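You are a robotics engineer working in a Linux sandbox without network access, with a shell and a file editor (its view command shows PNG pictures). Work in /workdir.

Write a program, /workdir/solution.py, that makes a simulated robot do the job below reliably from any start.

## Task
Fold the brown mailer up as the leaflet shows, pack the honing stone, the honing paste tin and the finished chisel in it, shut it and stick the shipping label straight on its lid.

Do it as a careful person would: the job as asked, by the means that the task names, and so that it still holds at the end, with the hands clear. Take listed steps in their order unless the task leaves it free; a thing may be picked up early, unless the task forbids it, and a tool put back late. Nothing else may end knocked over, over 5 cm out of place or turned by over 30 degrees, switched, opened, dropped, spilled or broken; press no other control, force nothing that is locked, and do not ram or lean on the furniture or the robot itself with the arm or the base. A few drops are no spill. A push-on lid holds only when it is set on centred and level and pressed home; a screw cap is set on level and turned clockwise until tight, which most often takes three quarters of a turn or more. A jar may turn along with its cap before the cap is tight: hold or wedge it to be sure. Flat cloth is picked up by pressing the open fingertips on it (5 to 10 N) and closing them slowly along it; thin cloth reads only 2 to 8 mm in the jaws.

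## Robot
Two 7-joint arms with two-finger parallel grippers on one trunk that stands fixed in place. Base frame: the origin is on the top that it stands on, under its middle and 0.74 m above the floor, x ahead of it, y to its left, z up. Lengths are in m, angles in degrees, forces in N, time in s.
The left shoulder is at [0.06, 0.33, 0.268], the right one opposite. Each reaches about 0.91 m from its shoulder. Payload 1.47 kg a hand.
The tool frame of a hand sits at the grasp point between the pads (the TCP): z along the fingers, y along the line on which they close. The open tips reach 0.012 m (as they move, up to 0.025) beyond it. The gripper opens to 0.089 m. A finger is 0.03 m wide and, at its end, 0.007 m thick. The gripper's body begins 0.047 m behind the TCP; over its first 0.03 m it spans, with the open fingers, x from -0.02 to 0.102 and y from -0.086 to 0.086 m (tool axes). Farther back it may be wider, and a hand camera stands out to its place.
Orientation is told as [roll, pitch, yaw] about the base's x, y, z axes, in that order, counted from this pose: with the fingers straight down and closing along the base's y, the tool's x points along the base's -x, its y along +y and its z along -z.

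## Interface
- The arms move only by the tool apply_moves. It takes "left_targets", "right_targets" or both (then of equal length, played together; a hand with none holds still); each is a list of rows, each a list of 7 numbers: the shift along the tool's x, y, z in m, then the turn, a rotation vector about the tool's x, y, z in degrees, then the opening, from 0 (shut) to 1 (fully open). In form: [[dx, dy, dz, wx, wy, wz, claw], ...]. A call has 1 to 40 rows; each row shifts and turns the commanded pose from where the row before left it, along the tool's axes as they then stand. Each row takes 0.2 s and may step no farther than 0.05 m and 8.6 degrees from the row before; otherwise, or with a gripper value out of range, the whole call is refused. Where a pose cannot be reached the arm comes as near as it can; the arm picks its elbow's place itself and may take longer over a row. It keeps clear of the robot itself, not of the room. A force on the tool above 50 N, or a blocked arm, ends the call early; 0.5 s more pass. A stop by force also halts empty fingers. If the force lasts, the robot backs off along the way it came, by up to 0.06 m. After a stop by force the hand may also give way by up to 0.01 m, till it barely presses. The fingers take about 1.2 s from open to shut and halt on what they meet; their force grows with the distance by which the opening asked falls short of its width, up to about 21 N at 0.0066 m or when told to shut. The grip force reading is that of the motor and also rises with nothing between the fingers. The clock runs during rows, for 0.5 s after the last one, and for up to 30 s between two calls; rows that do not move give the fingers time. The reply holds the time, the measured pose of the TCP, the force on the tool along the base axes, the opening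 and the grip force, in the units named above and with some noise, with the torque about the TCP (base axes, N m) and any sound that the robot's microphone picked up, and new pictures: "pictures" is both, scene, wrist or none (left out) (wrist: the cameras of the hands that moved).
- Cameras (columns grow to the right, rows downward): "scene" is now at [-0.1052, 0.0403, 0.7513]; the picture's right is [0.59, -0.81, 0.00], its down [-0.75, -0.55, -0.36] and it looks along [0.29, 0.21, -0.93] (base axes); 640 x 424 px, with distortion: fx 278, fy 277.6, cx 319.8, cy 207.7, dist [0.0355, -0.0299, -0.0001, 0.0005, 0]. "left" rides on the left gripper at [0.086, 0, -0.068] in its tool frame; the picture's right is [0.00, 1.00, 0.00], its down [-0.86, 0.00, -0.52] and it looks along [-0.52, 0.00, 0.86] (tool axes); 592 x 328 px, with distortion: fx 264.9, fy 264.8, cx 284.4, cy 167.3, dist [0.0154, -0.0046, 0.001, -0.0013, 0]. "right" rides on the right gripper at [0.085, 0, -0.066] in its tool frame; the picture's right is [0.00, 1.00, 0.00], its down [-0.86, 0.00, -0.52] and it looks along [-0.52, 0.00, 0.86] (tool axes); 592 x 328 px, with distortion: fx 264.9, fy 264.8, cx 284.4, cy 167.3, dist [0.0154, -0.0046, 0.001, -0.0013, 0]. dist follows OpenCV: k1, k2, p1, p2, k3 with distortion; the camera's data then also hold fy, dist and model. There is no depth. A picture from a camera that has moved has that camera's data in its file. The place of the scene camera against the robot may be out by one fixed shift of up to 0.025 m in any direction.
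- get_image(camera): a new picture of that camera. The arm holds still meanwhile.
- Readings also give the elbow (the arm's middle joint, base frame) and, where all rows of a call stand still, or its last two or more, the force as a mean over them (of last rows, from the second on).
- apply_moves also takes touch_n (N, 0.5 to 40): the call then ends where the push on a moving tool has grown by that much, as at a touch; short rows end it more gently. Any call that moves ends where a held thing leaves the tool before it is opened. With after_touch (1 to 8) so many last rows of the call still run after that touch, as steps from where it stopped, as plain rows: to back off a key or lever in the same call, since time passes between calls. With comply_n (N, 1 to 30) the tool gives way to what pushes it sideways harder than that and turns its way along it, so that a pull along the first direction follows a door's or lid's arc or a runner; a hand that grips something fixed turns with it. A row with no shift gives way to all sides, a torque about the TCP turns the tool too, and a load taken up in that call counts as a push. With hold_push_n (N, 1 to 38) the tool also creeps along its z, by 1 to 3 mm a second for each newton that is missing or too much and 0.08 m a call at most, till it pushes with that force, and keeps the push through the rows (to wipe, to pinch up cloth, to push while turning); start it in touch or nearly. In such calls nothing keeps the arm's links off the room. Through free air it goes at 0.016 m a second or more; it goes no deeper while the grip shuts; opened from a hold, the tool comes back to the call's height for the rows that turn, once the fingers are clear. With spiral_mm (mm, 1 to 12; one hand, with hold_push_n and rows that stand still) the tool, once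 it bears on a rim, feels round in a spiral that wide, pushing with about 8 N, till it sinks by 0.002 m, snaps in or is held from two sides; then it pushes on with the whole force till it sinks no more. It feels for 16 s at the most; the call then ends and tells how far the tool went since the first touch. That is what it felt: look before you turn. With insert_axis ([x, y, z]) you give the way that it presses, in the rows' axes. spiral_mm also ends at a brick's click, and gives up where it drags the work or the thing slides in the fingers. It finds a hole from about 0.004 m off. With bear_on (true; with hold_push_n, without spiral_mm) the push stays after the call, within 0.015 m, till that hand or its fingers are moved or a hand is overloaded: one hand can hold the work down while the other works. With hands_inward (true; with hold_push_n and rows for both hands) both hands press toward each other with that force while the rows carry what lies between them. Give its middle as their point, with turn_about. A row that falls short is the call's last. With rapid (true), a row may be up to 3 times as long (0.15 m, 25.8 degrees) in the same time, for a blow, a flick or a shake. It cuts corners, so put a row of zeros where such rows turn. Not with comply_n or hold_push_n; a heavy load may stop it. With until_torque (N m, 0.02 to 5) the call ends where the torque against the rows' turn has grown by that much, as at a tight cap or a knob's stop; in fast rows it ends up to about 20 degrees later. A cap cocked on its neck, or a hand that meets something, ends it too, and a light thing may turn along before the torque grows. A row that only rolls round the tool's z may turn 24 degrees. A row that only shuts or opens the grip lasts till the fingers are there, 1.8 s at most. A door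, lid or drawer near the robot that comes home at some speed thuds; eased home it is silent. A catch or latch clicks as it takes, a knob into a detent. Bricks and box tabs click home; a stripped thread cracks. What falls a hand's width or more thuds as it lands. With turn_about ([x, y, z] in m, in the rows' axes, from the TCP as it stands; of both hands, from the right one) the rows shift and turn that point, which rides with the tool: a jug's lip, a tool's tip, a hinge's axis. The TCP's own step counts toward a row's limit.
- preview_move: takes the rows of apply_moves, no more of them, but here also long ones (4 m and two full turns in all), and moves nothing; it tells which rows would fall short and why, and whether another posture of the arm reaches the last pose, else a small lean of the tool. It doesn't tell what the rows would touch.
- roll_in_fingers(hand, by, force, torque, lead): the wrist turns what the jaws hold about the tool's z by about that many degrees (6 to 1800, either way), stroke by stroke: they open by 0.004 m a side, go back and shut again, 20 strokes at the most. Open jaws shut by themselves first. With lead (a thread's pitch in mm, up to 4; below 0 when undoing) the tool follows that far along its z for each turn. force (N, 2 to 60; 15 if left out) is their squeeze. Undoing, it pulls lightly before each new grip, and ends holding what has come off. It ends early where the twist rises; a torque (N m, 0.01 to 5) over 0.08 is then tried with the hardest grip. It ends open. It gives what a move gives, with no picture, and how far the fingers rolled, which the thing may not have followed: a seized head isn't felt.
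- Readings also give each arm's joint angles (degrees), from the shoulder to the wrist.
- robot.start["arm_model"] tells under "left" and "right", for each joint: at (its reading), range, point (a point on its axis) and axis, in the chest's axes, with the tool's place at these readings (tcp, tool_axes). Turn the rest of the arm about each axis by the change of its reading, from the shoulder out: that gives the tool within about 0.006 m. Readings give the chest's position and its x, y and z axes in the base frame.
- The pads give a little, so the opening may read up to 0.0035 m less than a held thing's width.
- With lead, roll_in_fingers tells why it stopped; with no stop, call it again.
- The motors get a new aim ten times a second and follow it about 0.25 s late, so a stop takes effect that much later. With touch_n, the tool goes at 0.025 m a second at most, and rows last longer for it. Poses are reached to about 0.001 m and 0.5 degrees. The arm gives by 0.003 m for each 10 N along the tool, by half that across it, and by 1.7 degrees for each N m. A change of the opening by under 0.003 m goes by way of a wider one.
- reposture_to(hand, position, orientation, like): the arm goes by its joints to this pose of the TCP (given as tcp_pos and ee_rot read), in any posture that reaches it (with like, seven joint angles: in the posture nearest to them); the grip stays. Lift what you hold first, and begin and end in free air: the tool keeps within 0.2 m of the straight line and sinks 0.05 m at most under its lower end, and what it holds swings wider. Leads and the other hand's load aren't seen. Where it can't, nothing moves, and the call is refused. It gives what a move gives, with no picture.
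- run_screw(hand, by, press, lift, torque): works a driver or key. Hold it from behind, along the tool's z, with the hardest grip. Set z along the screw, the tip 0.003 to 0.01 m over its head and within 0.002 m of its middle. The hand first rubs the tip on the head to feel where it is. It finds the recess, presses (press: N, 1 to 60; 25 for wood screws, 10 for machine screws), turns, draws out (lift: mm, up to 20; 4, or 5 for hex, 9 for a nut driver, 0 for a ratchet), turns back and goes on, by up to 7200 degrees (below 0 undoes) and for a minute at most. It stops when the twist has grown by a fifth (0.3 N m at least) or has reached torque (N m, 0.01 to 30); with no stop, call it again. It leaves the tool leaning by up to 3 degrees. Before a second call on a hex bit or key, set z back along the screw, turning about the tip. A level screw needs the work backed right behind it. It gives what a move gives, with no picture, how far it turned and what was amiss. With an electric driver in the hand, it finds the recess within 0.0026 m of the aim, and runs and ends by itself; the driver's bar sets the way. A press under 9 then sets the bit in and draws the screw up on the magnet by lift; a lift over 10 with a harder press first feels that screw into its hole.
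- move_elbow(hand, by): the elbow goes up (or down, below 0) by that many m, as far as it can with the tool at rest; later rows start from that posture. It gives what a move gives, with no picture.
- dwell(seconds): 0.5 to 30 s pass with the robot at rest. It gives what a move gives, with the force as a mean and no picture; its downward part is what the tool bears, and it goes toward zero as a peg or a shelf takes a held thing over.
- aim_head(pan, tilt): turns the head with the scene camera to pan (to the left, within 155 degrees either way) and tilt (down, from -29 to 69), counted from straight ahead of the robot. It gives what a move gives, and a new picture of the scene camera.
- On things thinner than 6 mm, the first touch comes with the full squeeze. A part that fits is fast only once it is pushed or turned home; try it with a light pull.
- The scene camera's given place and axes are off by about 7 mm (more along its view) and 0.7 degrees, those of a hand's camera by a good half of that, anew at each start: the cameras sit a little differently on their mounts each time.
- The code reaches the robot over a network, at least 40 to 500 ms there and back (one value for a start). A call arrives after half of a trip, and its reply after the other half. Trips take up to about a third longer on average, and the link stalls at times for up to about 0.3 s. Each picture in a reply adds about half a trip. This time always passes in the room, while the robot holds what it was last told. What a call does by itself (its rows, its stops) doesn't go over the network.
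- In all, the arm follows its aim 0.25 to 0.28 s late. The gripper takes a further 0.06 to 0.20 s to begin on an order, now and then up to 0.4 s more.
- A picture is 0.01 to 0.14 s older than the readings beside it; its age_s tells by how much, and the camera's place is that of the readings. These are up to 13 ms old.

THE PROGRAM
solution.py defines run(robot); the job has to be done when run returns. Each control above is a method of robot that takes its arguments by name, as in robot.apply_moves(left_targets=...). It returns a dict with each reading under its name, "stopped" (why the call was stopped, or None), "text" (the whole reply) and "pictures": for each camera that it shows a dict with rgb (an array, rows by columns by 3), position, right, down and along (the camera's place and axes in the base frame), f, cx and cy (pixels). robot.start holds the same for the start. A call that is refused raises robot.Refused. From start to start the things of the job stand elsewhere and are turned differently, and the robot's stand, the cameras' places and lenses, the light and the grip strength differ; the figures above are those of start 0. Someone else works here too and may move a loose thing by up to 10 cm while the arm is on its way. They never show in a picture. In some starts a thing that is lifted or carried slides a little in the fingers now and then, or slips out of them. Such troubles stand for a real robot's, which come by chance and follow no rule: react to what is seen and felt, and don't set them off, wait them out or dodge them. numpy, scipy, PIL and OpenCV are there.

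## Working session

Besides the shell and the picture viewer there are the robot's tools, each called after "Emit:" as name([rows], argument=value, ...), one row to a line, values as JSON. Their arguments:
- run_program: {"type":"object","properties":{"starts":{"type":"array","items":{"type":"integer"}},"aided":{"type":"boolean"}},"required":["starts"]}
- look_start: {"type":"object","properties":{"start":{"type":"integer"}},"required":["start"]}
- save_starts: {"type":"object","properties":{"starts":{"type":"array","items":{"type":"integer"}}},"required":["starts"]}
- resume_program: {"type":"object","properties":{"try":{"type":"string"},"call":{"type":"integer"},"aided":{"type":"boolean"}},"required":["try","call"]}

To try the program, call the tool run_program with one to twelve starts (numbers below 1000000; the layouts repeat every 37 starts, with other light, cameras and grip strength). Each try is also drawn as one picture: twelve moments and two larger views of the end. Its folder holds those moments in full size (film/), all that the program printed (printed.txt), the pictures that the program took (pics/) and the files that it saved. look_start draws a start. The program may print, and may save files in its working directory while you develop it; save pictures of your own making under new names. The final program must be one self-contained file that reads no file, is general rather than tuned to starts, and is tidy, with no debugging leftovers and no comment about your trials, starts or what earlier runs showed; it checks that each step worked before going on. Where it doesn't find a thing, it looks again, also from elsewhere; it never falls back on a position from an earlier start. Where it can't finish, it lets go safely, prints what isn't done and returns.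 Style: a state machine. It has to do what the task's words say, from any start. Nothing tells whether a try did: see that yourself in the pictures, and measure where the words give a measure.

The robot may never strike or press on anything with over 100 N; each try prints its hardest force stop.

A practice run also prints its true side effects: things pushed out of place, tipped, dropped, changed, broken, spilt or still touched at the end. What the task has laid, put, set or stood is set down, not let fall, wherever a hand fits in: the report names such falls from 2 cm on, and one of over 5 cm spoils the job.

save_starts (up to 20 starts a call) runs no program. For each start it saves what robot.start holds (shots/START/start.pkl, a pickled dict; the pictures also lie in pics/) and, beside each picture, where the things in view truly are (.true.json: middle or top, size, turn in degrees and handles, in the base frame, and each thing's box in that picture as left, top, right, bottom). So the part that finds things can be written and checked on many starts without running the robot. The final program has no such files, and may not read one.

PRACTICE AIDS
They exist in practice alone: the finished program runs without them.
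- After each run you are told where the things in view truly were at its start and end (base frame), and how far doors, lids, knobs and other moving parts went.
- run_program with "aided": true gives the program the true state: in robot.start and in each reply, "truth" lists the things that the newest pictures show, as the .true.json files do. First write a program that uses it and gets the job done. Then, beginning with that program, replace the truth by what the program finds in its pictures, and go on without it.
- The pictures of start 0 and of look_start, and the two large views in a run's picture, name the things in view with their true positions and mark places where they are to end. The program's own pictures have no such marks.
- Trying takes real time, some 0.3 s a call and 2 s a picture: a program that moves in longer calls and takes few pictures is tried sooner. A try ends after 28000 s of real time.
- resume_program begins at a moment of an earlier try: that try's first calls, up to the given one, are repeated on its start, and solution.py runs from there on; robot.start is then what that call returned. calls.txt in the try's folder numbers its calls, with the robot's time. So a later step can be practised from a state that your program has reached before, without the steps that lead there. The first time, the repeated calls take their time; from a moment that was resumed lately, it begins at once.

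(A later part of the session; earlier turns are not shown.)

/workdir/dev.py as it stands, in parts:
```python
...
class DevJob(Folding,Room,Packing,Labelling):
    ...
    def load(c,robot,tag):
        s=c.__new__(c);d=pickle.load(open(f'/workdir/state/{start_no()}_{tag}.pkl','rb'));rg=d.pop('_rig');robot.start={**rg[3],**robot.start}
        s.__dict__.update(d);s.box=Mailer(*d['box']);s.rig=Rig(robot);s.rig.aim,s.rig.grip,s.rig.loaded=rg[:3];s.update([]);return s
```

```bash
cd /workdir; cat src/f_room.py src/g_pack.py src/h_label.py dev.py kin.py
```

```text
def gap_to_rectangle(points, centre, facing, size):
    """How far the nearest of the points is from a rectangle on the table."""
    local = (points[..., :2] - centre[:2]) @ turn(UP, facing)[:2, :2]
    return np.linalg.norm(np.maximum(np.abs(local) - vec(*size[:2]) / 2, 0), axis=-1).min(-1)


class Room:
    """Finds places on the table."""

    def room_for_lid(self):
        """Where the mailer can stand while its lid is swung up, and by which side's wing that is done."""
        box, best = self.box, (np.inf, None, None)
        blank = Mailer((0, 0), 0, {"front": 90}).points(0.03)
        start = gap_to_rectangle(box.points(0.03), *self.feeder)
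        for x in np.arange(0.28, min(0.365, self.table_edge - 0.029), 0.01):
            for y in box.centre[1] + np.arange(-0.16, 0.161, 0.02):
                for facing in range(-30, 31, 10):
                    goal = box.moved((x, y), facing)
                    way = np.array([blank @ turn(UP, box.facing + (facing - box.facing) * part).T
                                    + box.centre + (goal.centre - box.centre) * part for part in (0.25, 0.5, 0.75, 1)])
                    if gap_to_rectangle(way, *self.feeder).min() < min(start, 0.02):
                        continue
                    cost = np.linalg.norm(goal.centre - box.centre) + 0.002 * abs(facing) + 0.001 * abs(facing - box.facing)
                    cost += 10 * max(0, 0.008 - self.fixtures(way[-1]).min())
                    cost += sum(0.15 for item in self.items.values() if gap_to_rectangle(way, *item).min() < 0.015)
                    for side in SIDES:
                        finger, holder = goal.at(-0.26, 0.12 * side), goal.at(0, 0.16 * side)
                        lacks = (0.08 - self.fixtures(finger[None])[0], holder[0] + 0.03 - self.table_edge,
                                 0.08 - gap_to_rectangle(np.array([finger, holder + 0.05 * side * goal.y]), *self.feeder),
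                                 abs(finger[1]) - 0.15, 0.085 - finger[0])
                        best = min(best, (cost + 20 * np.maximum(lacks, 0).sum(), goal, side), key=lambda entry: entry[0])
        print('room', best[0], best[1].centre, best[1].facing, best[2])
        return best[1:]

    @staticmethod
    def fixtures(points):
        """How far points are from the feet of the mast and the arms."""
        feet = np.array([(-0.014, 0, 0.055), (0.06, 0.33, 0.065), (0.06, -0.33, 0.065)])
        return (np.linalg.norm(points[:, None, :2] - feet[:, :2], axis=2) - feet[:, 2]).min(1)


# ---------------------------------------------------------------- packing and shutting

STONE, TIN, CHISEL = "honing stone", "honing paste tin", "finished chisel"
SIZES = {STONE: (0.1, 0.028, 0.017), TIN: (0.051, 0.051, 0.018), CHISEL: (0.17, 0.024, 0.02)}
BERTHS = {STONE: (0.004, -0.044), TIN: (-0.031, 0.032), CHISEL: (0.008, -0.025)}     # where the fingers let go
HANDLE = 0.025                      # from the chisel's middle to where its handle is held
TIP_HEIGHT = 0.007                  # of the fingertips over the foot of what they hold


class Packing:
    """Puts the three things into the tray and shuts the lid."""

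    def pick(self, hand, name):
        rig, box = self.rig, self.box
        centre, facing, _ = self.items[name]
        along = vec(cos(facing), sin(facing), 0)
        spot = centre * vec(1, 1, 0) - (HANDLE * along if name == CHISEL else 0)
        outward = unit((spot - SHOULDER[hand]) * vec(1, 1, 0))
        way = 1 if along @ outward > 0 else -1
        if name == TIN:
            axes, laid = tool_axes(outward, outward, 10), tool_axes(box.x, box.x, 10)
        else:
            axes, laid = tool_axes(way * along), tool_axes((way if name == CHISEL else -1) * box.y)
        snug = SIZES[name][1] / SPAN
        place = tip_at(spot + (TIP_HEIGHT + 0.002 * (name == TIN)) * UP, axes, snug)[0]
        rig.travel(hand, (place + 0.06 * UP, axes, snug + 0.28), 0.1)
        self.look(hand)
        rig.move(hand, [(place + 0.022 * UP,)])
        self.look(hand)
        if not rig.move(hand, [(place,)], step=0.005, touch_n=4):
            rig.set_grip(hand, 0)
            if abs(rig.width(hand) - SIZES[name][1]) < 0.007:
                ends = centre + np.outer(np.linspace(-0.45, 0.45, 7) * SIZES[name][0], along)
                rig.load[hand] = (ends - place) @ axes
                return laid
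            rig.set_grip(hand, snug + 0.28)
        rig.move(hand, [(place + 0.06 * UP,)])
        self.look(hand)
        print('again',self.items[name])
        return self.pick(hand, name)

    def lay_in(self, hand, name, axes):
        rig, box = self.rig, self.box
        held = rig.width(hand) / SPAN
        place = tip_at(box.at(*BERTHS[name], CARD + TIP_HEIGHT), axes, held)[0]
        rig.shift(hand, 0.05 * UP)
        rig.travel(hand, (tip_at(box.at(0.04, BERTHS[name][1], 0.095), axes, held)[0], axes, 0), 0.12)
        self.look(hand)
        rig.move(hand, [(place + 0.08 * UP,), (place + 0.018 * UP,)], step=0.03)
        rig.move(hand, [(place - 0.004 * UP,)], step=0.004, touch_n=3)
        rig.set_grip(hand, held + 0.1)
        rig.load[hand] = np.zeros((0, 3))
        rig.shift(hand, 0.04 * UP, step=0.02)
        rig.move(hand, [tip_at(box.at(0.035, BERTHS[name][1], 0.09), axes, held + 0.1)])
        self.look(hand)

    def push_stone_back(self, hand):
        rig, box = self.rig, self.box
        axes = tool_axes(box.x)
        rig.move(hand, [tip_at(box.at(0.039, -0.038, z), axes, 0.3) for z in (0.09, 0.03)])
        rig.move(hand, [tip_at(box.at(x, -0.038, 0.01), axes, 0.3) for x in (0.039, -0.014)], step=0.012)
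        rig.move(hand, [tip_at(box.at(x, -0.038, z), axes, 0.3) for x, z in ((-0.005, 0.012), (0.035, 0.09))])
        self.look(hand)

    def tuck_path(self, box, side, table, count):
        """Rows of the table: the lid's slope, the tuck's fold, the hand's lean."""
        return [box.folded({"lid": 180 - box.folds["back"] - slope, "tuck": tuck}).against(
                    "tuck", TUCK - 0.035, 0.01 * side, tool_axes(side * box.y, box.x, lean), 0.47, box.x)
                for slope, tuck, lean in keyframes(table, count)]

    def backstop(self, box, side, behind):
        axes = tool_axes(-box.x, -box.x + side * box.y, 17)
        return tip_at(box.at(BACK - 0.015 - behind, 0.022 * side, 0.042), axes, 0.7)

    def shut(self, side):
        """One fingertip leads the tuck down behind the front wall; the other comes to bear on the lid and takes it home."""
        rig, hand, stop, box = self.rig, near_hand(side), near_hand(-side), self.box
        start = 180 - box.folds["back"] - box.folds["lid"]
        way = self.tuck_path(box, side, [(start + 8, box.folds["tuck"] - 4, 0), (86, 62, 5), (58, 76, 14)], 11)
        place, axes, grip = self.backstop(box, -side, 0.025)
        rig.travel(stop, (place - 0.2 * side * box.y + 0.04 * UP, axes, grip))
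        rig.travel(hand, way[0])
        rig.move(hand, way, step=0.025)
        self.look()
        rig.move(stop, [(place - 0.05 * side * box.y,), (place,)])
        rig.move(stop, [self.backstop(box, -side, 0)], step=0.006)
        box = self.look().folded({"back": 90})
        way = self.tuck_path(box, side, [(58, 80, 14), (43, 99, 21), (31, 109, 30), (20, 103, 28)], 16)
        for k in (0, 5):
            rig.move(hand, way[k + 1:k + 6], step=0.02)
            self.look()
        rig.move(hand, way[11:], step=0.01, touch_n=15)
        self.look()

        def on_lid(slope, lean, grip):
            return box.folded({"lid": 90 - slope}).against("lid", TUCK + 0.03, 0.01 * side, tool_axes(side * box.y, box.x, lean), grip, -box.x)
        rig.move(hand, [on_lid(*at) for at in keyframes([(20, 28, 0.47), (18, 18, 0.65), (10, 14, 0.65)], 7)], step=0.01)
        self.look()
        rig.move(hand, [on_lid(-4, 12, 0.65)], step=0.004, touch_n=14)
        self.look()
        rig.shift(hand, 0.06 * UP, step=0.02)
        self.look()
        rig.move(stop, [self.backstop(box, -side, 0.015)])
        self.lift_off(stop, 0.08)
        self.look()


# ---------------------------------------------------------------- the label

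LABEL, LABEL_HEIGHT = 0.1, 0.075
BEND = LABEL / 6                    # from the label's middle to where its gripped end bends
BITE = 0.0183                       # from there to the fingertips
CORNER = 0.042                      # from its middle line to the fingers' middle
LABEL_SPOT = (-0.003, 0.025)        # where its middle belongs on the lid
LID_TOP = 0.0645


class Labelling:
    """Takes the label off its feeder and sticks it on the lid."""

    def take_label(self, hand, corner):
        rig, (centre, facing) = self.rig, self.label_pose
        ahead = vec(cos(facing), sin(facing), 0)
        aside = corner * np.cross(UP, ahead)
        bend = centre + BEND * ahead + CORNER * aside

        def on_end(pitch, roll=0.0, grip=0.0, out=0.0):
            place, axes, _ = tip_at(bend + arc(ahead, pitch, BITE + out) + 0.0008 * UP, tool_axes(aside, ahead, 90 - pitch), grip)
            pivot, rotation = centre + BEND * aside, turn(corner * ahead, roll)
            return pivot + rotation @ (place - pivot), rotation @ axes, grip
        place, axes, grip = on_end(5, grip=0.2, out=0.035)
        rig.travel(hand, (place + 0.025 * UP + 0.01 * ahead, axes, grip), 0.2)
        rig.move(hand, [(place - 0.003 * UP,), on_end(5, grip=0.2)], step=0.015)
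        rig.set_grip(hand, 0)
        for pitch, roll in ((12, 4), (18, 10), (22, 18)):
            rig.move(hand, [on_end(pitch, roll)] + STILL, swing=3)
            self.look(hand)
        place, axes, _ = on_end(25)
        if rig.move(hand, [(place + 0.025 * UP, axes)], step=0.004, touch_n=8):
            raise Failed("the label would not peel")
        rig.move(hand, [(place + 0.11 * UP, on_end(45)[1])], step=0.02)
        self.look(hand)

    def laying(self, box, corner, chord, pitch, reach, grip=0.0):
        """The waypoint of the hand that has the label's corner, seen from the label's far edge on the lid."""
        edge = box.at(LABEL_SPOT[0] - LABEL / 2, LABEL_SPOT[1] + corner * CORNER, LID_TOP + 0.001)
        return tip_at(edge + arc(box.x, chord, reach), tool_axes(corner * box.y, box.x, 90 - pitch), grip)

    def lay_label(self, hand, corner):
        rig, box = self.rig, self.box
        way = [self.laying(box, corner, *row) for row in
               keyframes([(76, 70, 0.085), (55, 58, 0.085), (32, 48, 0.0842), (8.3, 40, 0.0816)], 16)]
        rig.travel(hand, (way[0][0] + 0.025 * UP, *way[0][1:]))
        self.look()
        rig.move(hand, way[:1] + STILL * 2, step=0.005)
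        self.look()
        for k in (1, 6, 11):
            rig.move(hand, way[k:k + 5], step=0.008)
            self.look()
        helper = other(hand)
        axes = tool_axes(-corner * box.y, -corner * box.y - 0.6 * box.x, 15)
        self.hold_down(helper, box.at(LABEL_SPOT[0] - 0.017, LABEL_SPOT[1] - 0.005 * corner, LID_TOP), axes, 12)
        self.look()
        rig.set_grip(hand, 0.08)
        self.look(hand)
        for _ in range(4):
            rig.shift(hand, 0.008 * box.x + 0.002 * UP, step=0.002)
            self.look(hand)
        rig.shift(hand, 0.04 * box.x + 0.06 * UP)
        self.lift_off(helper)
        self.look(hand)
        self.look(helper)
"""dev harness: loads src/*.py into one namespace, adds logging + truth"""
import sys, glob, time, pickle, os
for f in sorted(glob.glob('/workdir/src/*.py')): exec(compile(open(f).read(),f,'exec'),globals())
np.set_printoptions(precision=4,suppress=True,linewidth=220)
TRUTH={};REC=[]
class Spy:
    def __init__(s,robot):
        s._r=robot;REC.append(('start',{},{a:b for a,b in robot.start.items() if a not in('pictures','truth','text')}));s.start=robot.start;s.Refused=robot.Refused;s.n=0;s.take(robot.start);s.quiet=False
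    def take(s,rep):
        for t in rep.get('truth') or []: TRUTH[t['name'].replace('brown mailer ','')]=t
    def __getattr__(s,name):
        f=getattr(s._r,name)
        def g(**k):
            s.n+=1;rep=f(**k);s.take(rep);REC.append((name,k,{a:b for a,b in rep.items() if a not in('pictures','truth','text')}));pickle.dump(REC,open('rec.pkl','wb'))
            fr=sys._getframe(1);names=[]
            while fr:
                if fr.f_code.co_name not in('call','play','together','move','shift','run','<lambda>','<module>','g') and ('/workdir' in fr.f_code.co_filename or 'solution' in fr.f_code.co_filename): names.append(f'{fr.f_code.co_name}:{fr.f_lineno}')
                fr=fr.f_back
            hs=[h for h in HANDS if h+'_targets' in k or k.get('hand')==h or np.linalg.norm(rep.get(h+'_wrist_force',0))>2.5]
            extra=[l for l in rep['text'].split('\n') if not l.startswith(('left_','right_','time_s','chest','head','left joints','right joints','truth'))]
            ex=' | '.join(extra).replace("the force on the tool changed by as much as was asked; the commanded pose now lies on the row's line, as far along as the tool got",'touch')[:230]
            o=f"#{s.n} {rep.get('time_s',0):.0f}s {'<'.join(names[:2])} {name if name!='apply_moves' else ''}"
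            for h in hs: o+=f" {h[0]}{np.round(np.array(rep[h+'_tcp_pos'])*1e3,1)} F={rep[h+'_wrist_force']} w={rep[h+'_gripper_width']*1e3:.1f}"+(f" T={rep[h+'_ft_torque']} q={np.round(rep[h+'_joint angles']).astype(int)}" if VERB[0] else '')+(f" ELBOW{rep[h+'_elbow'][2]:.2f}" if rep[h+'_elbow'][2]<0.3 else '')
            if rep.get('truth'):
                T=rep['truth'];o+=' '+str({SHORT(t['name']):t['now'] for t in T if 'now' in t and abs(t['now'])>0.9})+str([(t['centre'],t['yaw'],t['tilt']) for t in T if t['name']=='brown mailer'])
            print(o,ex);return rep
        return g
VERB=[0]
def SHORT(n): return n.replace('brown mailer ','').replace('right ','+').replace('left ','-').replace(' wall','')
def log(): sys.stdout=open('log.txt','w',buffering=1)
def true_box():
    t=TRUTH['brown mailer'];R=turn(UP,t['yaw']-90);return vec(t['centre'][0],t['centre'][1],0),R[:,0],R[:,1]
def start_no(): return int(os.getcwd().split('start')[-1].split('_')[0].split('/')[0])
def ang(n): return TRUTH[n]['now']
TNAME={'front':'front wall','back':'back wall','lid':'lid','tuck':'tuck flap'}
for _s,_n in((1,'right'),(-1,'left')):
    for _k,_v in(('front ear','front ear'),('back ear','back ear'),('outer','outer wall'),('top','wall top'),('inner','inner wall'),('wing','lid wing')): TNAME[_k,_s]=_n+' '+_v
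def true_mailer(things,old=None):
    T={t['name'].replace('brown mailer ',''):t for t in things}
    b=T.get('brown mailer')
    folds=dict(old.folds) if old else {}
    for k,v in TNAME.items():
        if v in T: folds[k]=T[v]['now']
    if b is None and old is None: return None
    x0=[*b['centre'][:2],b['yaw']-90] if b else [*old.centre[:2],old.facing]
    def res(p):
        m=Mailer(p[:2],p[2],folds);o=[(p[0]-x0[0])*(1 if b else .01),(p[1]-x0[1])*(1 if b else .01),(p[2]-x0[2])*(.001 if b else 1e-5)]
        for k,v in TNAME.items():
            if v in T:
                R,sh=m.frame(PANELS[k][0]);out=R@PANELS[k][2];d=vec(*T[v]['pivot'])-(R@PANELS[k][1]+sh)
                if PANELS[k][0]=='base' or k[0] in('top','inner'): o+=list(d[:2])
                else: ax=np.cross(out,R[:,2]);o+=list((d-ax*(d@ax))[:2]*0.5)
        return o
    p=optimize.least_squares(res,x0,x_scale=[.001,.001,.3]).x
    return Mailer(p[:2],p[2],folds)
EDGE=[.405,.432,.48,.489,.426,.399,.372,.48,.354,.474,.489,.387,.435,.48,.381,.372,.435,.354,.399,.351,.411,.387,.381,.489,.432,.375,.36,.432,.369,.423,.441,.429,.351,.471,.432,.408,.42]
class DevJob(Folding,Room,Packing,Labelling):
    def __init__(s,robot,things=None):
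        s.rig=Rig(robot) if robot else None;s.box=None;s.items={};s.feeder=(vec(0.1,0.55,0),0,(.12,.118));s.table_edge=EDGE[start_no()%37] if robot else 0
        s.update(things or robot.start['truth'])
    def update(s,things):
        s.box=true_mailer(things,s.box)
        for t in things:
            if t['name'] in('honing stone','honing paste tin','finished chisel'): s.items[t['name']]=(vec(*t['centre']),t['yaw'],t['size'])
            if t['name']=='shipping label' and not hasattr(s,'label'): s.label=t;s.feeder=(vec(*t['centre'])-0.02*turn(UP,t['yaw']-90)[:,0],t['yaw']-90,(.145,.12))
        if s.rig:
            c,f,(a,b)=s.feeder;rect=spread(np.array([(a,b),(a,-b),(-a,-b),(-a,b)])/2,0.02)@turn(UP,f)[:2,:2].T+c[:2]
            s.rig.keep_off(s.box.points(),np.c_[rect,np.full(len(rect),.075)])
    def look(s,camera='scene'):
        s.update(s.rig.call('get_image',camera=camera)['truth'])
        if hasattr(s,'label_pose'): t=TRUTH['shipping label'];print('   label',(s.box.local(vec(*t['centre']))*1e3).round(0),t['yaw'],t['tilt'],t['foot_top_z'])
        return s.box
    def save(s,tag):
        d={k:v for k,v in s.__dict__.items() if k!='rig'};d['box']=(s.box.centre,s.box.facing,s.box.folds);d['_rig']=(s.rig.aim,s.rig.grip,s.rig.loaded,{k:v for k,v in s.rig.reply.items() if k!='pictures'})
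        pickle.dump(d,open(f'/workdir/state/{start_no()}_{tag}.pkl','wb'));print('SAVED',tag,'at call',s.rig.robot.n+getattr(s,'n0',0))
    @classmethod
    def load(c,robot,tag):
        s=c.__new__(c);d=pickle.load(open(f'/workdir/state/{start_no()}_{tag}.pkl','rb'));rg=d.pop('_rig');robot.start={**rg[3],**robot.start}
        s.__dict__.update(d);s.box=Mailer(*d['box']);s.rig=Rig(robot);s.rig.aim,s.rig.grip,s.rig.loaded=rg[:3];s.update([]);return s
import numpy as np
from scipy.spatial.transform import Rotation as Rot
def skew(a): return np.array([[0,-a[2],a[1]],[a[2],0,-a[0]],[-a[1],a[0],0]])
class Kin:
    def __init__(s,start,h):
        m=start['arm_model'][h];c=np.array(start['chest position'])
        s.at=np.radians(m['at']);s.lim=np.radians(m['range']);s.pt=np.array(m['point'])+c;s.ax=np.array(m['axis']);s.ax/=np.linalg.norm(s.ax,axis=1)[:,None]
        s.tcp=np.array(m['tcp'])+c;s.R=np.array(m['tool_axes']).T;s.K=[skew(a) for a in s.ax];s.K2=[k@k for k in s.K]
    def fk(s,q):
        R=np.eye(3);t=np.zeros(3);P=np.zeros((7,3));A=np.zeros((7,3))
        for i in range(7):
            P[i]=R@s.pt[i]+t;A[i]=R@s.ax[i];d=q[i]-s.at[i]
            R=R@(np.eye(3)+np.sin(d)*s.K[i]+(1-np.cos(d))*s.K2[i]);t=P[i]-R@s.pt[i]
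        return R@s.tcp+t,R@s.R,P,A
    def ik(s,p,R,q,it=60,pull=None):
        q=np.array(q,float)
        for k in range(it):
            p0,R0,P,A=s.fk(q);e=np.r_[p-p0,0.3*Rot.from_matrix(R@R0.T).as_rotvec()]
            if np.linalg.norm(e)<2e-4 and (pull is None or k>25): return q,True
            J=np.vstack([np.cross(A,p0-P).T,0.3*A.T]);Ji=J.T@np.linalg.inv(J@J.T+1e-4*np.eye(6));dq=Ji@e
            if pull is not None and k<25: dq+=(np.eye(7)-Ji@J)@(pull-q)*0.3
            q=np.clip(q+dq*min(1,0.4/np.abs(dq).max()),s.lim[:,0],s.lim[:,1])
        return q,False
```

```bash
cd /workdir; cat lib0.py; cat tools/last.sh; ls tools state; cat tools/draw.py
```

```text
import numpy as np, cv2, time
from scipy.spatial.transform import Rotation as Rot
R0=np.diag([-1.,1,-1])
def rpy(r): return Rot.from_euler('xyz',r,degrees=True).as_matrix()@R0
def pose(rep,h): return np.array(rep[h+'_tcp_pos'],float), rpy(rep[h+'_ee_rot'])
def rows_to(p,R,p1,R1,g,step=0.04,ang=8):
    n=int(max(1,np.ceil(np.linalg.norm(p1-p)/step),np.ceil(np.degrees(Rot.from_matrix(R.T@R1).magnitude())/ang)))
    w=Rot.from_matrix(R.T@R1).as_rotvec()/n
    out=[];Rc=R.copy()
    for i in range(n):
        out.append([*(Rc.T@(p1-p)/n),*np.degrees(w),g]);Rc=Rc@Rot.from_rotvec(w).as_matrix()
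    return [[float(x) for x in r] for r in out]
import json
def loadpic(path):
    d=json.load(open(path[:-4]+'.json'))
    for k in ('position','right','down','along','dist'): d[k]=np.array(d[k],float)
    d['rgb']=cv2.imread(path)[:,:,::-1].copy()
    return d
def K(p): return np.array([[p['f'],0,p['cx']],[0,p.get('fy',p['f']),p['cy']],[0,0,1]])
def rays(p,uv):
    uv=np.array(uv,float).reshape(-1,1,2)
    n=cv2.undistortPoints(uv,K(p),np.array(p['dist'],float)).reshape(-1,2)
    return n[:,:1]*p['right']+n[:,1:]*p['down']+p['along']
def onplane(p,uv,z=0):
    d=rays(p,uv); return p['position']+d*((z-p['position'][2])/d[:,2])[:,None]
def project(p,X):
    X=np.asarray(X,float); sh=X.shape[:-1]; d=X.reshape(-1,3)-p['position']
    z=d@p['along']; z=np.where(z<1e-3,np.nan,z); x=d@p['right']/z; y=d@p['down']/z
    k1,k2,p1,p2,k3=p['dist']; r2=x*x+y*y; r2=np.where(r2>3.0,np.nan,r2); s=1+k1*r2+k2*r2*r2+k3*r2**3
    xd=x*s+2*p1*x*y+p2*(r2+2*x*x); yd=y*s+p1*(r2+2*y*y)+2*p2*x*y
    return np.stack([p['f']*xd+p['cx'],p.get('fy',p['f'])*yd+p['cy']],-1).reshape(*sh,2)
def ortho(p,o,ex,ey,w,h,res):
    u,v=np.meshgrid(np.arange(w),np.arange(h))
    X=np.array(o)+u[...,None]*res*np.array(ex)+v[...,None]*res*np.array(ey)
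    m=np.nan_to_num(project(p,X),nan=-99).astype(np.float32)
    return cv2.remap(p['rgb'],m[...,0],m[...,1],cv2.INTER_CUBIC)
def tri(ps,uvs):
    A=np.zeros((3,3));b=np.zeros(3)
    for p,uv in zip(ps,uvs):
        d=rays(p,uv)[0];d/=np.linalg.norm(d);M=np.eye(3)-np.outer(d,d);A+=M;b+=M@p['position']
    return np.linalg.solve(A,b)
def to_rpy(R): return [float(x) for x in Rot.from_matrix(R@R0.T).as_euler('xyz',degrees=True)]
CAMR=np.array([[0,1,0],[-0.8565,0,-0.5162],[-0.5162,0,0.8565]]).T  # right, down, along in tool
CAMP=np.array([0.086,0,-0.068])
def look_pose(eye,target,right):
    a=np.array(target,float)-eye;a/=np.linalg.norm(a);r=np.array(right,float);r-=a*(a@r);r/=np.linalg.norm(r);d=np.cross(a,r)
    R=np.stack([r,d,a],1)@CAMR.T
    return np.array(eye)-R@CAMP,R
#!/bin/bash
# usage: last.sh [run-prefix] [from-line]
cd /workdir; p=${1:-$(ls runs | tail -1 | cut -c1-3)}; [ "$p" = - ] && p=$(ls runs | tail -1 | cut -c1-3)
for d in runs/${p}_*; do echo "== $d"; python3 tools/short.py $d/log.txt ${2:-1} ${W:-230}; done
state:
2_back.pkl
2_front.pkl
33_back.pkl
33_ears-1.pkl
33_ears1.pkl
33_front.pkl
33_labelheld.pkl
33_labellaid.pkl
33_lidback.pkl
33_packed.pkl
33_prelabel.pkl
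33_shut.pkl
33_side.pkl
33_side2.pkl
33_tilt.pkl
33_tuck.pkl

tools:
draw.py
last.sh
layouts.py
mont.py
short.py
"""offline drawings: hand clouds vs mailer, three orthographic views in the box frame"""
import sys;sys.path.insert(0,'/workdir')
from dev import *
def panel_gaps(box,pose):
    P=pose[0]+hand_points(pose[2])@pose[1].T;o={}
    for n,(*_,out) in PANELS.items():
        R,sh=box.frame(n);L=(P-sh)@R;d=np.array([-cv2.pointPolygonTest(np.float32(out*1e3),(float(a*1e3),float(b*1e3)),True) for a,b in L[:,:2]])
        o[n]=np.hypot(np.maximum(d,0),L[:,2]*1e3).min()-1.5
    o['table']=P[:,2].min()*1e3
    return o
def report(box,pose,lim=6,pre=''):
    g=panel_gaps(box,pose);print(pre,(box.local(pose[0]+tip_offset(pose[1],pose[2]))*1e3).round(0),{(k if isinstance(k,str) else k[0]+'+-'[k[1]<0]):round(float(v),1) for k,v in g.items() if v<lim})
def draw(frames,view='yz',out='/workdir/v/a.png',cols=4,sc=1300,c=(0,0,0.1),size=(420,380)):
    ims=[]
    for box,poses in frames:
        im=np.full((size[1],size[0],3),255,np.uint8);ax={'yz':(1,2),'xz':(0,2),'xy':(0,1)}[view]
        def px(P): L=box.local(P)-c;return np.int32(np.c_[size[0]/2+L[:,ax[0]]*sc,size[1]/2-L[:,ax[1]]*sc])
        for n,(*_,o) in PANELS.items():
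            R,sh=box.frame(n);cv2.polylines(im,[px(o@R[:,:2].T+sh)],True,(30,90,160),1,cv2.LINE_AA)
        for pose in poses:
            for u in px(pose[0]+hand_points(pose[2])@pose[1].T): cv2.circle(im,tuple(map(int,u)),1,(0,0,0),-1)
        cv2.rectangle(im,(0,0),(size[0]-1,size[1]-1),(200,200,200));ims.append(im)
    while len(ims)%cols: ims.append(ims[0]*0+255)
    cv2.imwrite(out,np.vstack([np.hstack(ims[i:i+cols]) for i in range(0,len(ims),cols)]))
```

View /workdir/start0/pics/000_scene.png

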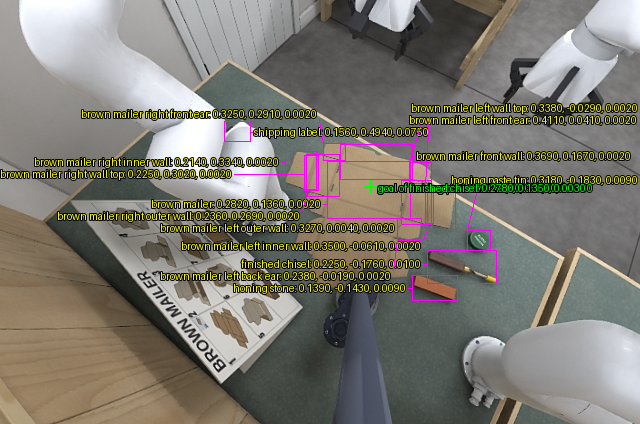

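```bash
cd /workdir; cat tools/layouts.py; python3 tools/layouts.py; ls -la v/*.png | tail -5; cat tools/short.py; python3 - <<'E'
import pickle,json
s=pickle.load(open('/workdir/shots/0/start.pkl','rb'))
print(s.keys()); print(json.dumps(s['arm_model'],default=lambda a:a.tolist())[:2500])
E
```

```text
import sys; sys.path.insert(0,'/workdir')
from lib1 import *
import glob
half=np.array([(124.5,0),(124.5,105),(121,105),(121,145),(105,162),(66,162),(66,105),(63,108),(63,171),(58,178),(55,239),(-55,239),(-58,178),(-63,171),(-63,108),(-66,105),(-66,162),(-105,162),(-121,145),(-121,105),(-125,97),(-140,125),(-178,151),(-222,151),(-243,97),(-243,92),(-290,92),(-300,80),(-300,0)])/1000
OUT=np.vstack([half,half[::-1]*[1,-1]])
def truth(s):
    T={}
    for f in sorted(glob.glob(f'/workdir/shots/{s}/pics/*.true.json')):
        d=json.load(open(f))
        for t in (d if isinstance(d,list) else d.get('things',d)): T[t['name']]=t
    return T
if __name__=='__main__':
    res=0.005;W,H=300,150;tiles=[]
    for s in range(37):
        p=loadpic(f'shots/{s}/pics/000_scene.png')
        im=ortho(p,(0.62,0.72,0),(0,-1,0),(-1,0,0),W,H,res)[:,:,::-1].copy()
        px=lambda X:np.round(np.stack([(0.72-X[...,1])/res,(0.62-X[...,0])/res],-1)).astype(np.int32)
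        T=truth(s)
        def rect(c,l,w,yaw,col):
            R=rot('z',yaw)[:2,:2];P=np.array([[1,1],[1,-1],[-1,-1],[-1,1]])*[l/2,w/2]@R.T+c[:2];cv2.polylines(im,[px(P)],True,col,1)
        m=T.get('brown mailer')
        if m: cv2.polylines(im,[px(OUT@rot('z',m['yaw']-90)[:2,:2].T+m['centre'][:2])],True,(0,255,255),1)
        for n in('honing stone','honing paste tin','finished chisel'):
            if n in T: rect(T[n]['centre'],*T[n]['size'][:2],T[n]['yaw'],(255,0,255))
        if 'shipping label' in T:
            t=T['shipping label'];c=np.array(t['centre'])-0.033*rot('z',t['yaw']-90)[:,0];rect(c,.12,.118,t['yaw'],(0,0,255))
        for c,r in(((-.014,0),.055),((.06,.33),.06),((.06,-.33),.06)): cv2.circle(im,tuple(int(v) for v in px(np.array(c))),int(r/res),(255,255,0),1)
        for x in(0.3,0.4,0.5): cv2.line(im,(0,int((0.62-x)/res)),(8,int((0.62-x)/res)),(255,255,255),1)
        cv2.putText(im,str(s),(10,14),0,0.5,(0,255,0),1);tiles.append(im)
        print(s,m and (m['centre'][:2],m['yaw']-90),T.get('shipping label') and (T['shipping label']['centre'][:2],T['shipping label']['yaw']))
    while len(tiles)%5: tiles.append(tiles[0]*0)
    cv2.imwrite('v/a.png',np.vstack([np.hstack(tiles[i:i+5]) for i in range(0,len(tiles),5)]))
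0 ([0.282, 0.136], 19.0) ([0.156, 0.494], 85.0)
1 ([0.235, 0.093], 25.0) None
2 ([0.287, 0.176], -19.0) None
3 ([0.298, 0.2], 5.0) ([0.198, 0.573], 125.0)
4 ([0.258, 0.138], -19.0) ([0.161, 0.479], 69.0)
5 ([0.226, -0.161], 20.0) ([0.131, 0.128], 80.0)
6 ([0.213, -0.167], -5.0) ([0.213, 0.191], 92.0)
7 ([0.294, 0.174], -13.0) None
8 ([0.231, 0.17], 28.0) None
9 ([0.234, 0.011], -9.0) ([0.306, 0.5], 106.0)
10 ([0.243, 0.021], 26.0) ([0.312, 0.383], 70.0)
11 ([0.216, 0.133], 1.0) ([0.014, 0.495], 119.0)
12 ([0.27, 0.108], 1.0) ([0.258, 0.521], 118.0)
13 ([0.254, -0.261], -37.0) ([0.182, 0.086], 77.0)
14 ([0.263, -0.183], 4.0) ([0.035, 0.137], 67.0)
15 ([0.237, 0.201], -16.0) ([0.034, 0.541], 115.0)
16 ([0.249, -0.149], -4.0) ([0.115, 0.171], 118.0)
17 ([0.175, 0.077], 0.0) ([0.253, 0.489], 66.0)
18 ([0.225, 0.058], -19.0) ([0.029, 0.513], 114.0)
19 ([0.282, -0.25], -3.0) ([0.21, 0.183], 121.0)
20 ([0.268, -0.003], -4.0) ([0.268, 0.491], 130.0)
21 ([0.244, -0.3], -7.0) ([0.166, 0.148], 61.0)
22 ([0.233, 0.156], -17.0) ([0.077, 0.533], 68.0)
23 ([0.291, -0.206], 14.0) ([0.18, 0.163], 65.0)
24 ([0.269, -0.115], -3.0) ([0.156, 0.147], 56.0)
25 ([0.23, -0.133], 10.0) ([0.235, 0.24], 71.0)
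26 ([0.213, 0.115], 8.0) ([0.15, 0.555], 111.0)
27 ([0.238, 0.027], -30.0) ([0.319, 0.382], 60.0)
28 ([0.231, 0.133], -13.0) ([0.285, 0.556], 102.0)
29 ([0.263, -0.106], -29.0) ([0.283, 0.229], 95.0)
30 ([0.206, 0.042], 18.0) ([0.249, 0.4], 104.0)
31 ([0.281, 0.079], 12.0) ([0.219, 0.551], 116.0)
32 ([0.201, -0.188], -10.0) ([0.109, 0.138], 94.0)
33 ([0.321, 0.116], 0.0) ([0.162, 0.565], 71.0)
34 ([0.226, 0.204], 30.0) None
35 ([0.25, 0.04], 3.0) ([0.285, 0.388], 76.0)
36 ([0.25, 0.219], 8.0) ([0.079, 0.496], 51.0)
-rw-r--r-- 1 agent agent 2604752 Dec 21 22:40 v/a.png
-rw-r--r-- 1 agent agent  575084 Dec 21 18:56 v/b.png
-rw-r--r-- 1 agent agent 1455817 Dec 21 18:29 v/c.png
import sys,re
L=open(sys.argv[1]).read().split('\n');n=int(sys.argv[2]);W=int(sys.argv[3])
prev={}
out=[]
for l in L:
    if not l: continue
    l=l.replace('get_image','pic').replace(' taken','').replace(' (the readings are from after the stop)','').replace('; the commanded pose is now the measured one','').replace("'",'').replace('stopped in row','row').replace(', ',',')
    l=re.sub(r"hardest press of base,trunk or arm so far: \d+ N( \| )?|stops so far: \d+,the hardest at \d+ N( \| )?","",l)
    l=re.sub(r'(travel|push|press|set_grip|lift_off|look|park):\d+<',r'\1<',l)
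    def hand(m):
        v=[float(x) for x in m.group(2).split()];F=[float(x) for x in m.group(3).split(',')];h=m.group(1)
        p=prev.get(h);prev[h]=(v,F,m.group(4))
        if p and max(abs(a-b) for a,b in zip(v,p[0]))<.35 and max(abs(a-b) for a,b in zip(F,p[1]))<2.5 and abs(float(m.group(4))-float(p[2]))<.5: return ''
        Fs='' if max(map(abs,F))<1.3 else ' F'+','.join(f'{x:.0f}' if abs(x)>5 else f'{x:.1f}' for x in F)
        w='' if p and abs(float(m.group(4))-float(p[2]))<.4 else ' w'+m.group(4)
        return f" {h}[{' '.join(f'{x:g}' for x in v)}]{Fs}{w}"
    l=re.sub(r' ([lr])\[([-\d. e]+)\] F=\[([^\]]*)\] w=([-\d.]+)',hand,l)
    m=re.search(r'\{([^}]*)\}\[(.*?)\)?\] ',l+' ') if l.startswith('#') else None
    if m:
        d=dict(x.split(': ') for x in m.group(1).split(',') if x);old=prev.setdefault('f',{});ch=[]
        for k,v in d.items():
            if abs(float(v)-old.get(k,0))>1.4: ch.append(f'{k}={float(v):.0f}');old[k]=float(v)
        mm=re.search(r'\[\(\[(.*?)\],(.*?),(.*?)\)\]',l);ps=''
        if mm:
            c=[float(x)*1e3 for x in mm.group(1).split(',')]+[float(mm.group(2))-90,float(mm.group(3))]
            if 'p' not in prev or max(abs(a-b) for a,b in zip(c,prev['p']))>1.5: prev['p']=c;ps=' box('+' '.join(f'{x:.0f}' for x in c)+')'
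        l=re.sub(r'\{[^}]*\}\[(\(.*?\))?\]',('{'+' '.join(ch)+'}' if ch else '')+ps,l,count=1)
    out.append(re.sub(' +',' ',l)[:W])
print('\n'.join(out[n-1:] if n>0 else out[n:]))
dict_keys(['stopped', 'text', 'time_s', 'left_tcp_pos', 'left_ee_rot', 'left_wrist_force', 'left_ft_torque', 'left_gripper_width', 'left_grip_force', 'left_joint angles', 'left_elbow', 'right_tcp_pos', 'right_ee_rot', 'right_wrist_force', 'right_ft_torque', 'right_gripper_width', 'right_grip_force', 'right_joint angles', 'right_elbow', 'chest position', 'chest axes', 'head pan, tilt', 'pictures', 'arm_model'])
{"left": {"at": [59.64, -34.48, -33.09, 122.72, -18.02, 87.34, -147.75], "range": [[-175.0, 175.0], [-116.0, 118.0], [-175.0, 175.0], [-3.0, 181.0], [-175.0, 175.0], [-95.0, 178.0], [-175.0, 175.0]], "point": [[0.06, 0.33, 0.0], [0.06, 0.33, 0.0], [-0.0238, 0.4731, 0.2416], [0.0192, 0.4563, 0.2665], [0.3242, 0.2921, 0.3241], [0.3242, 0.2921, 0.3241], [0.3885, 0.2516, 0.2271]], "axis": [[0.0, 0.0, -1.0], [0.8629, 0.5054, 0.0], [0.2861, -0.4885, -0.8243], [0.4954, 0.8118, -0.3091], [-0.8447, 0.5332, 0.0465], [0.5338, 0.8456, 0.0], [0.0001, 0.0, 1.0]], "slides": [false, false, false, false, false, false, false], "tcp": [0.3885, 0.2516, 0.0773], "tool_axes": [[-1.0, 0.0002, 0.0001], [0.0002, 1.0, 0.0], [-0.0001, 0.0, -1.0]]}, "right": {"at": [7.15, 7.95, 25.25, 101.25, -3.57, 71.57, -146.67], "range": [[-175.0, 175.0], [-116.0, 118.0], [-175.0, 175.0], [-3.0, 181.0], [-175.0, 175.0], [-95.0, 178.0], [-175.0, 175.0]], "point": [[0.06, -0.33, 0.0], [0.06, -0.33, 0.0], [0.1002, -0.325, 0.2902], [0.1441, -0.2969, 0.2837], [0.4387, -0.109, 0.2488], [0.4387, -0.109, 0.2488], [0.5022, -0.0672, 0.1518]], "axis": [[0.0, 0.0, 1.0], [-0.1245, 0.9922, 0.0], [0.1372, 0.0172, 0.9904], [-0.5318, 0.8448, 0.059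], [0.7928, 0.5212, -0.316], [-0.5493, 0.8356, -0.0001], [0.0002, 0.0, -1.0]], "slides": [false, false, false, false, false, false, false], "tcp": [0.5022, -0.0672, 0.002], "tool_axes": [[-1.0, 0.0001, -0.0002], [0.0001, 1.0, 0.0], [0.0002, 0.0, -1.0]]}}
```

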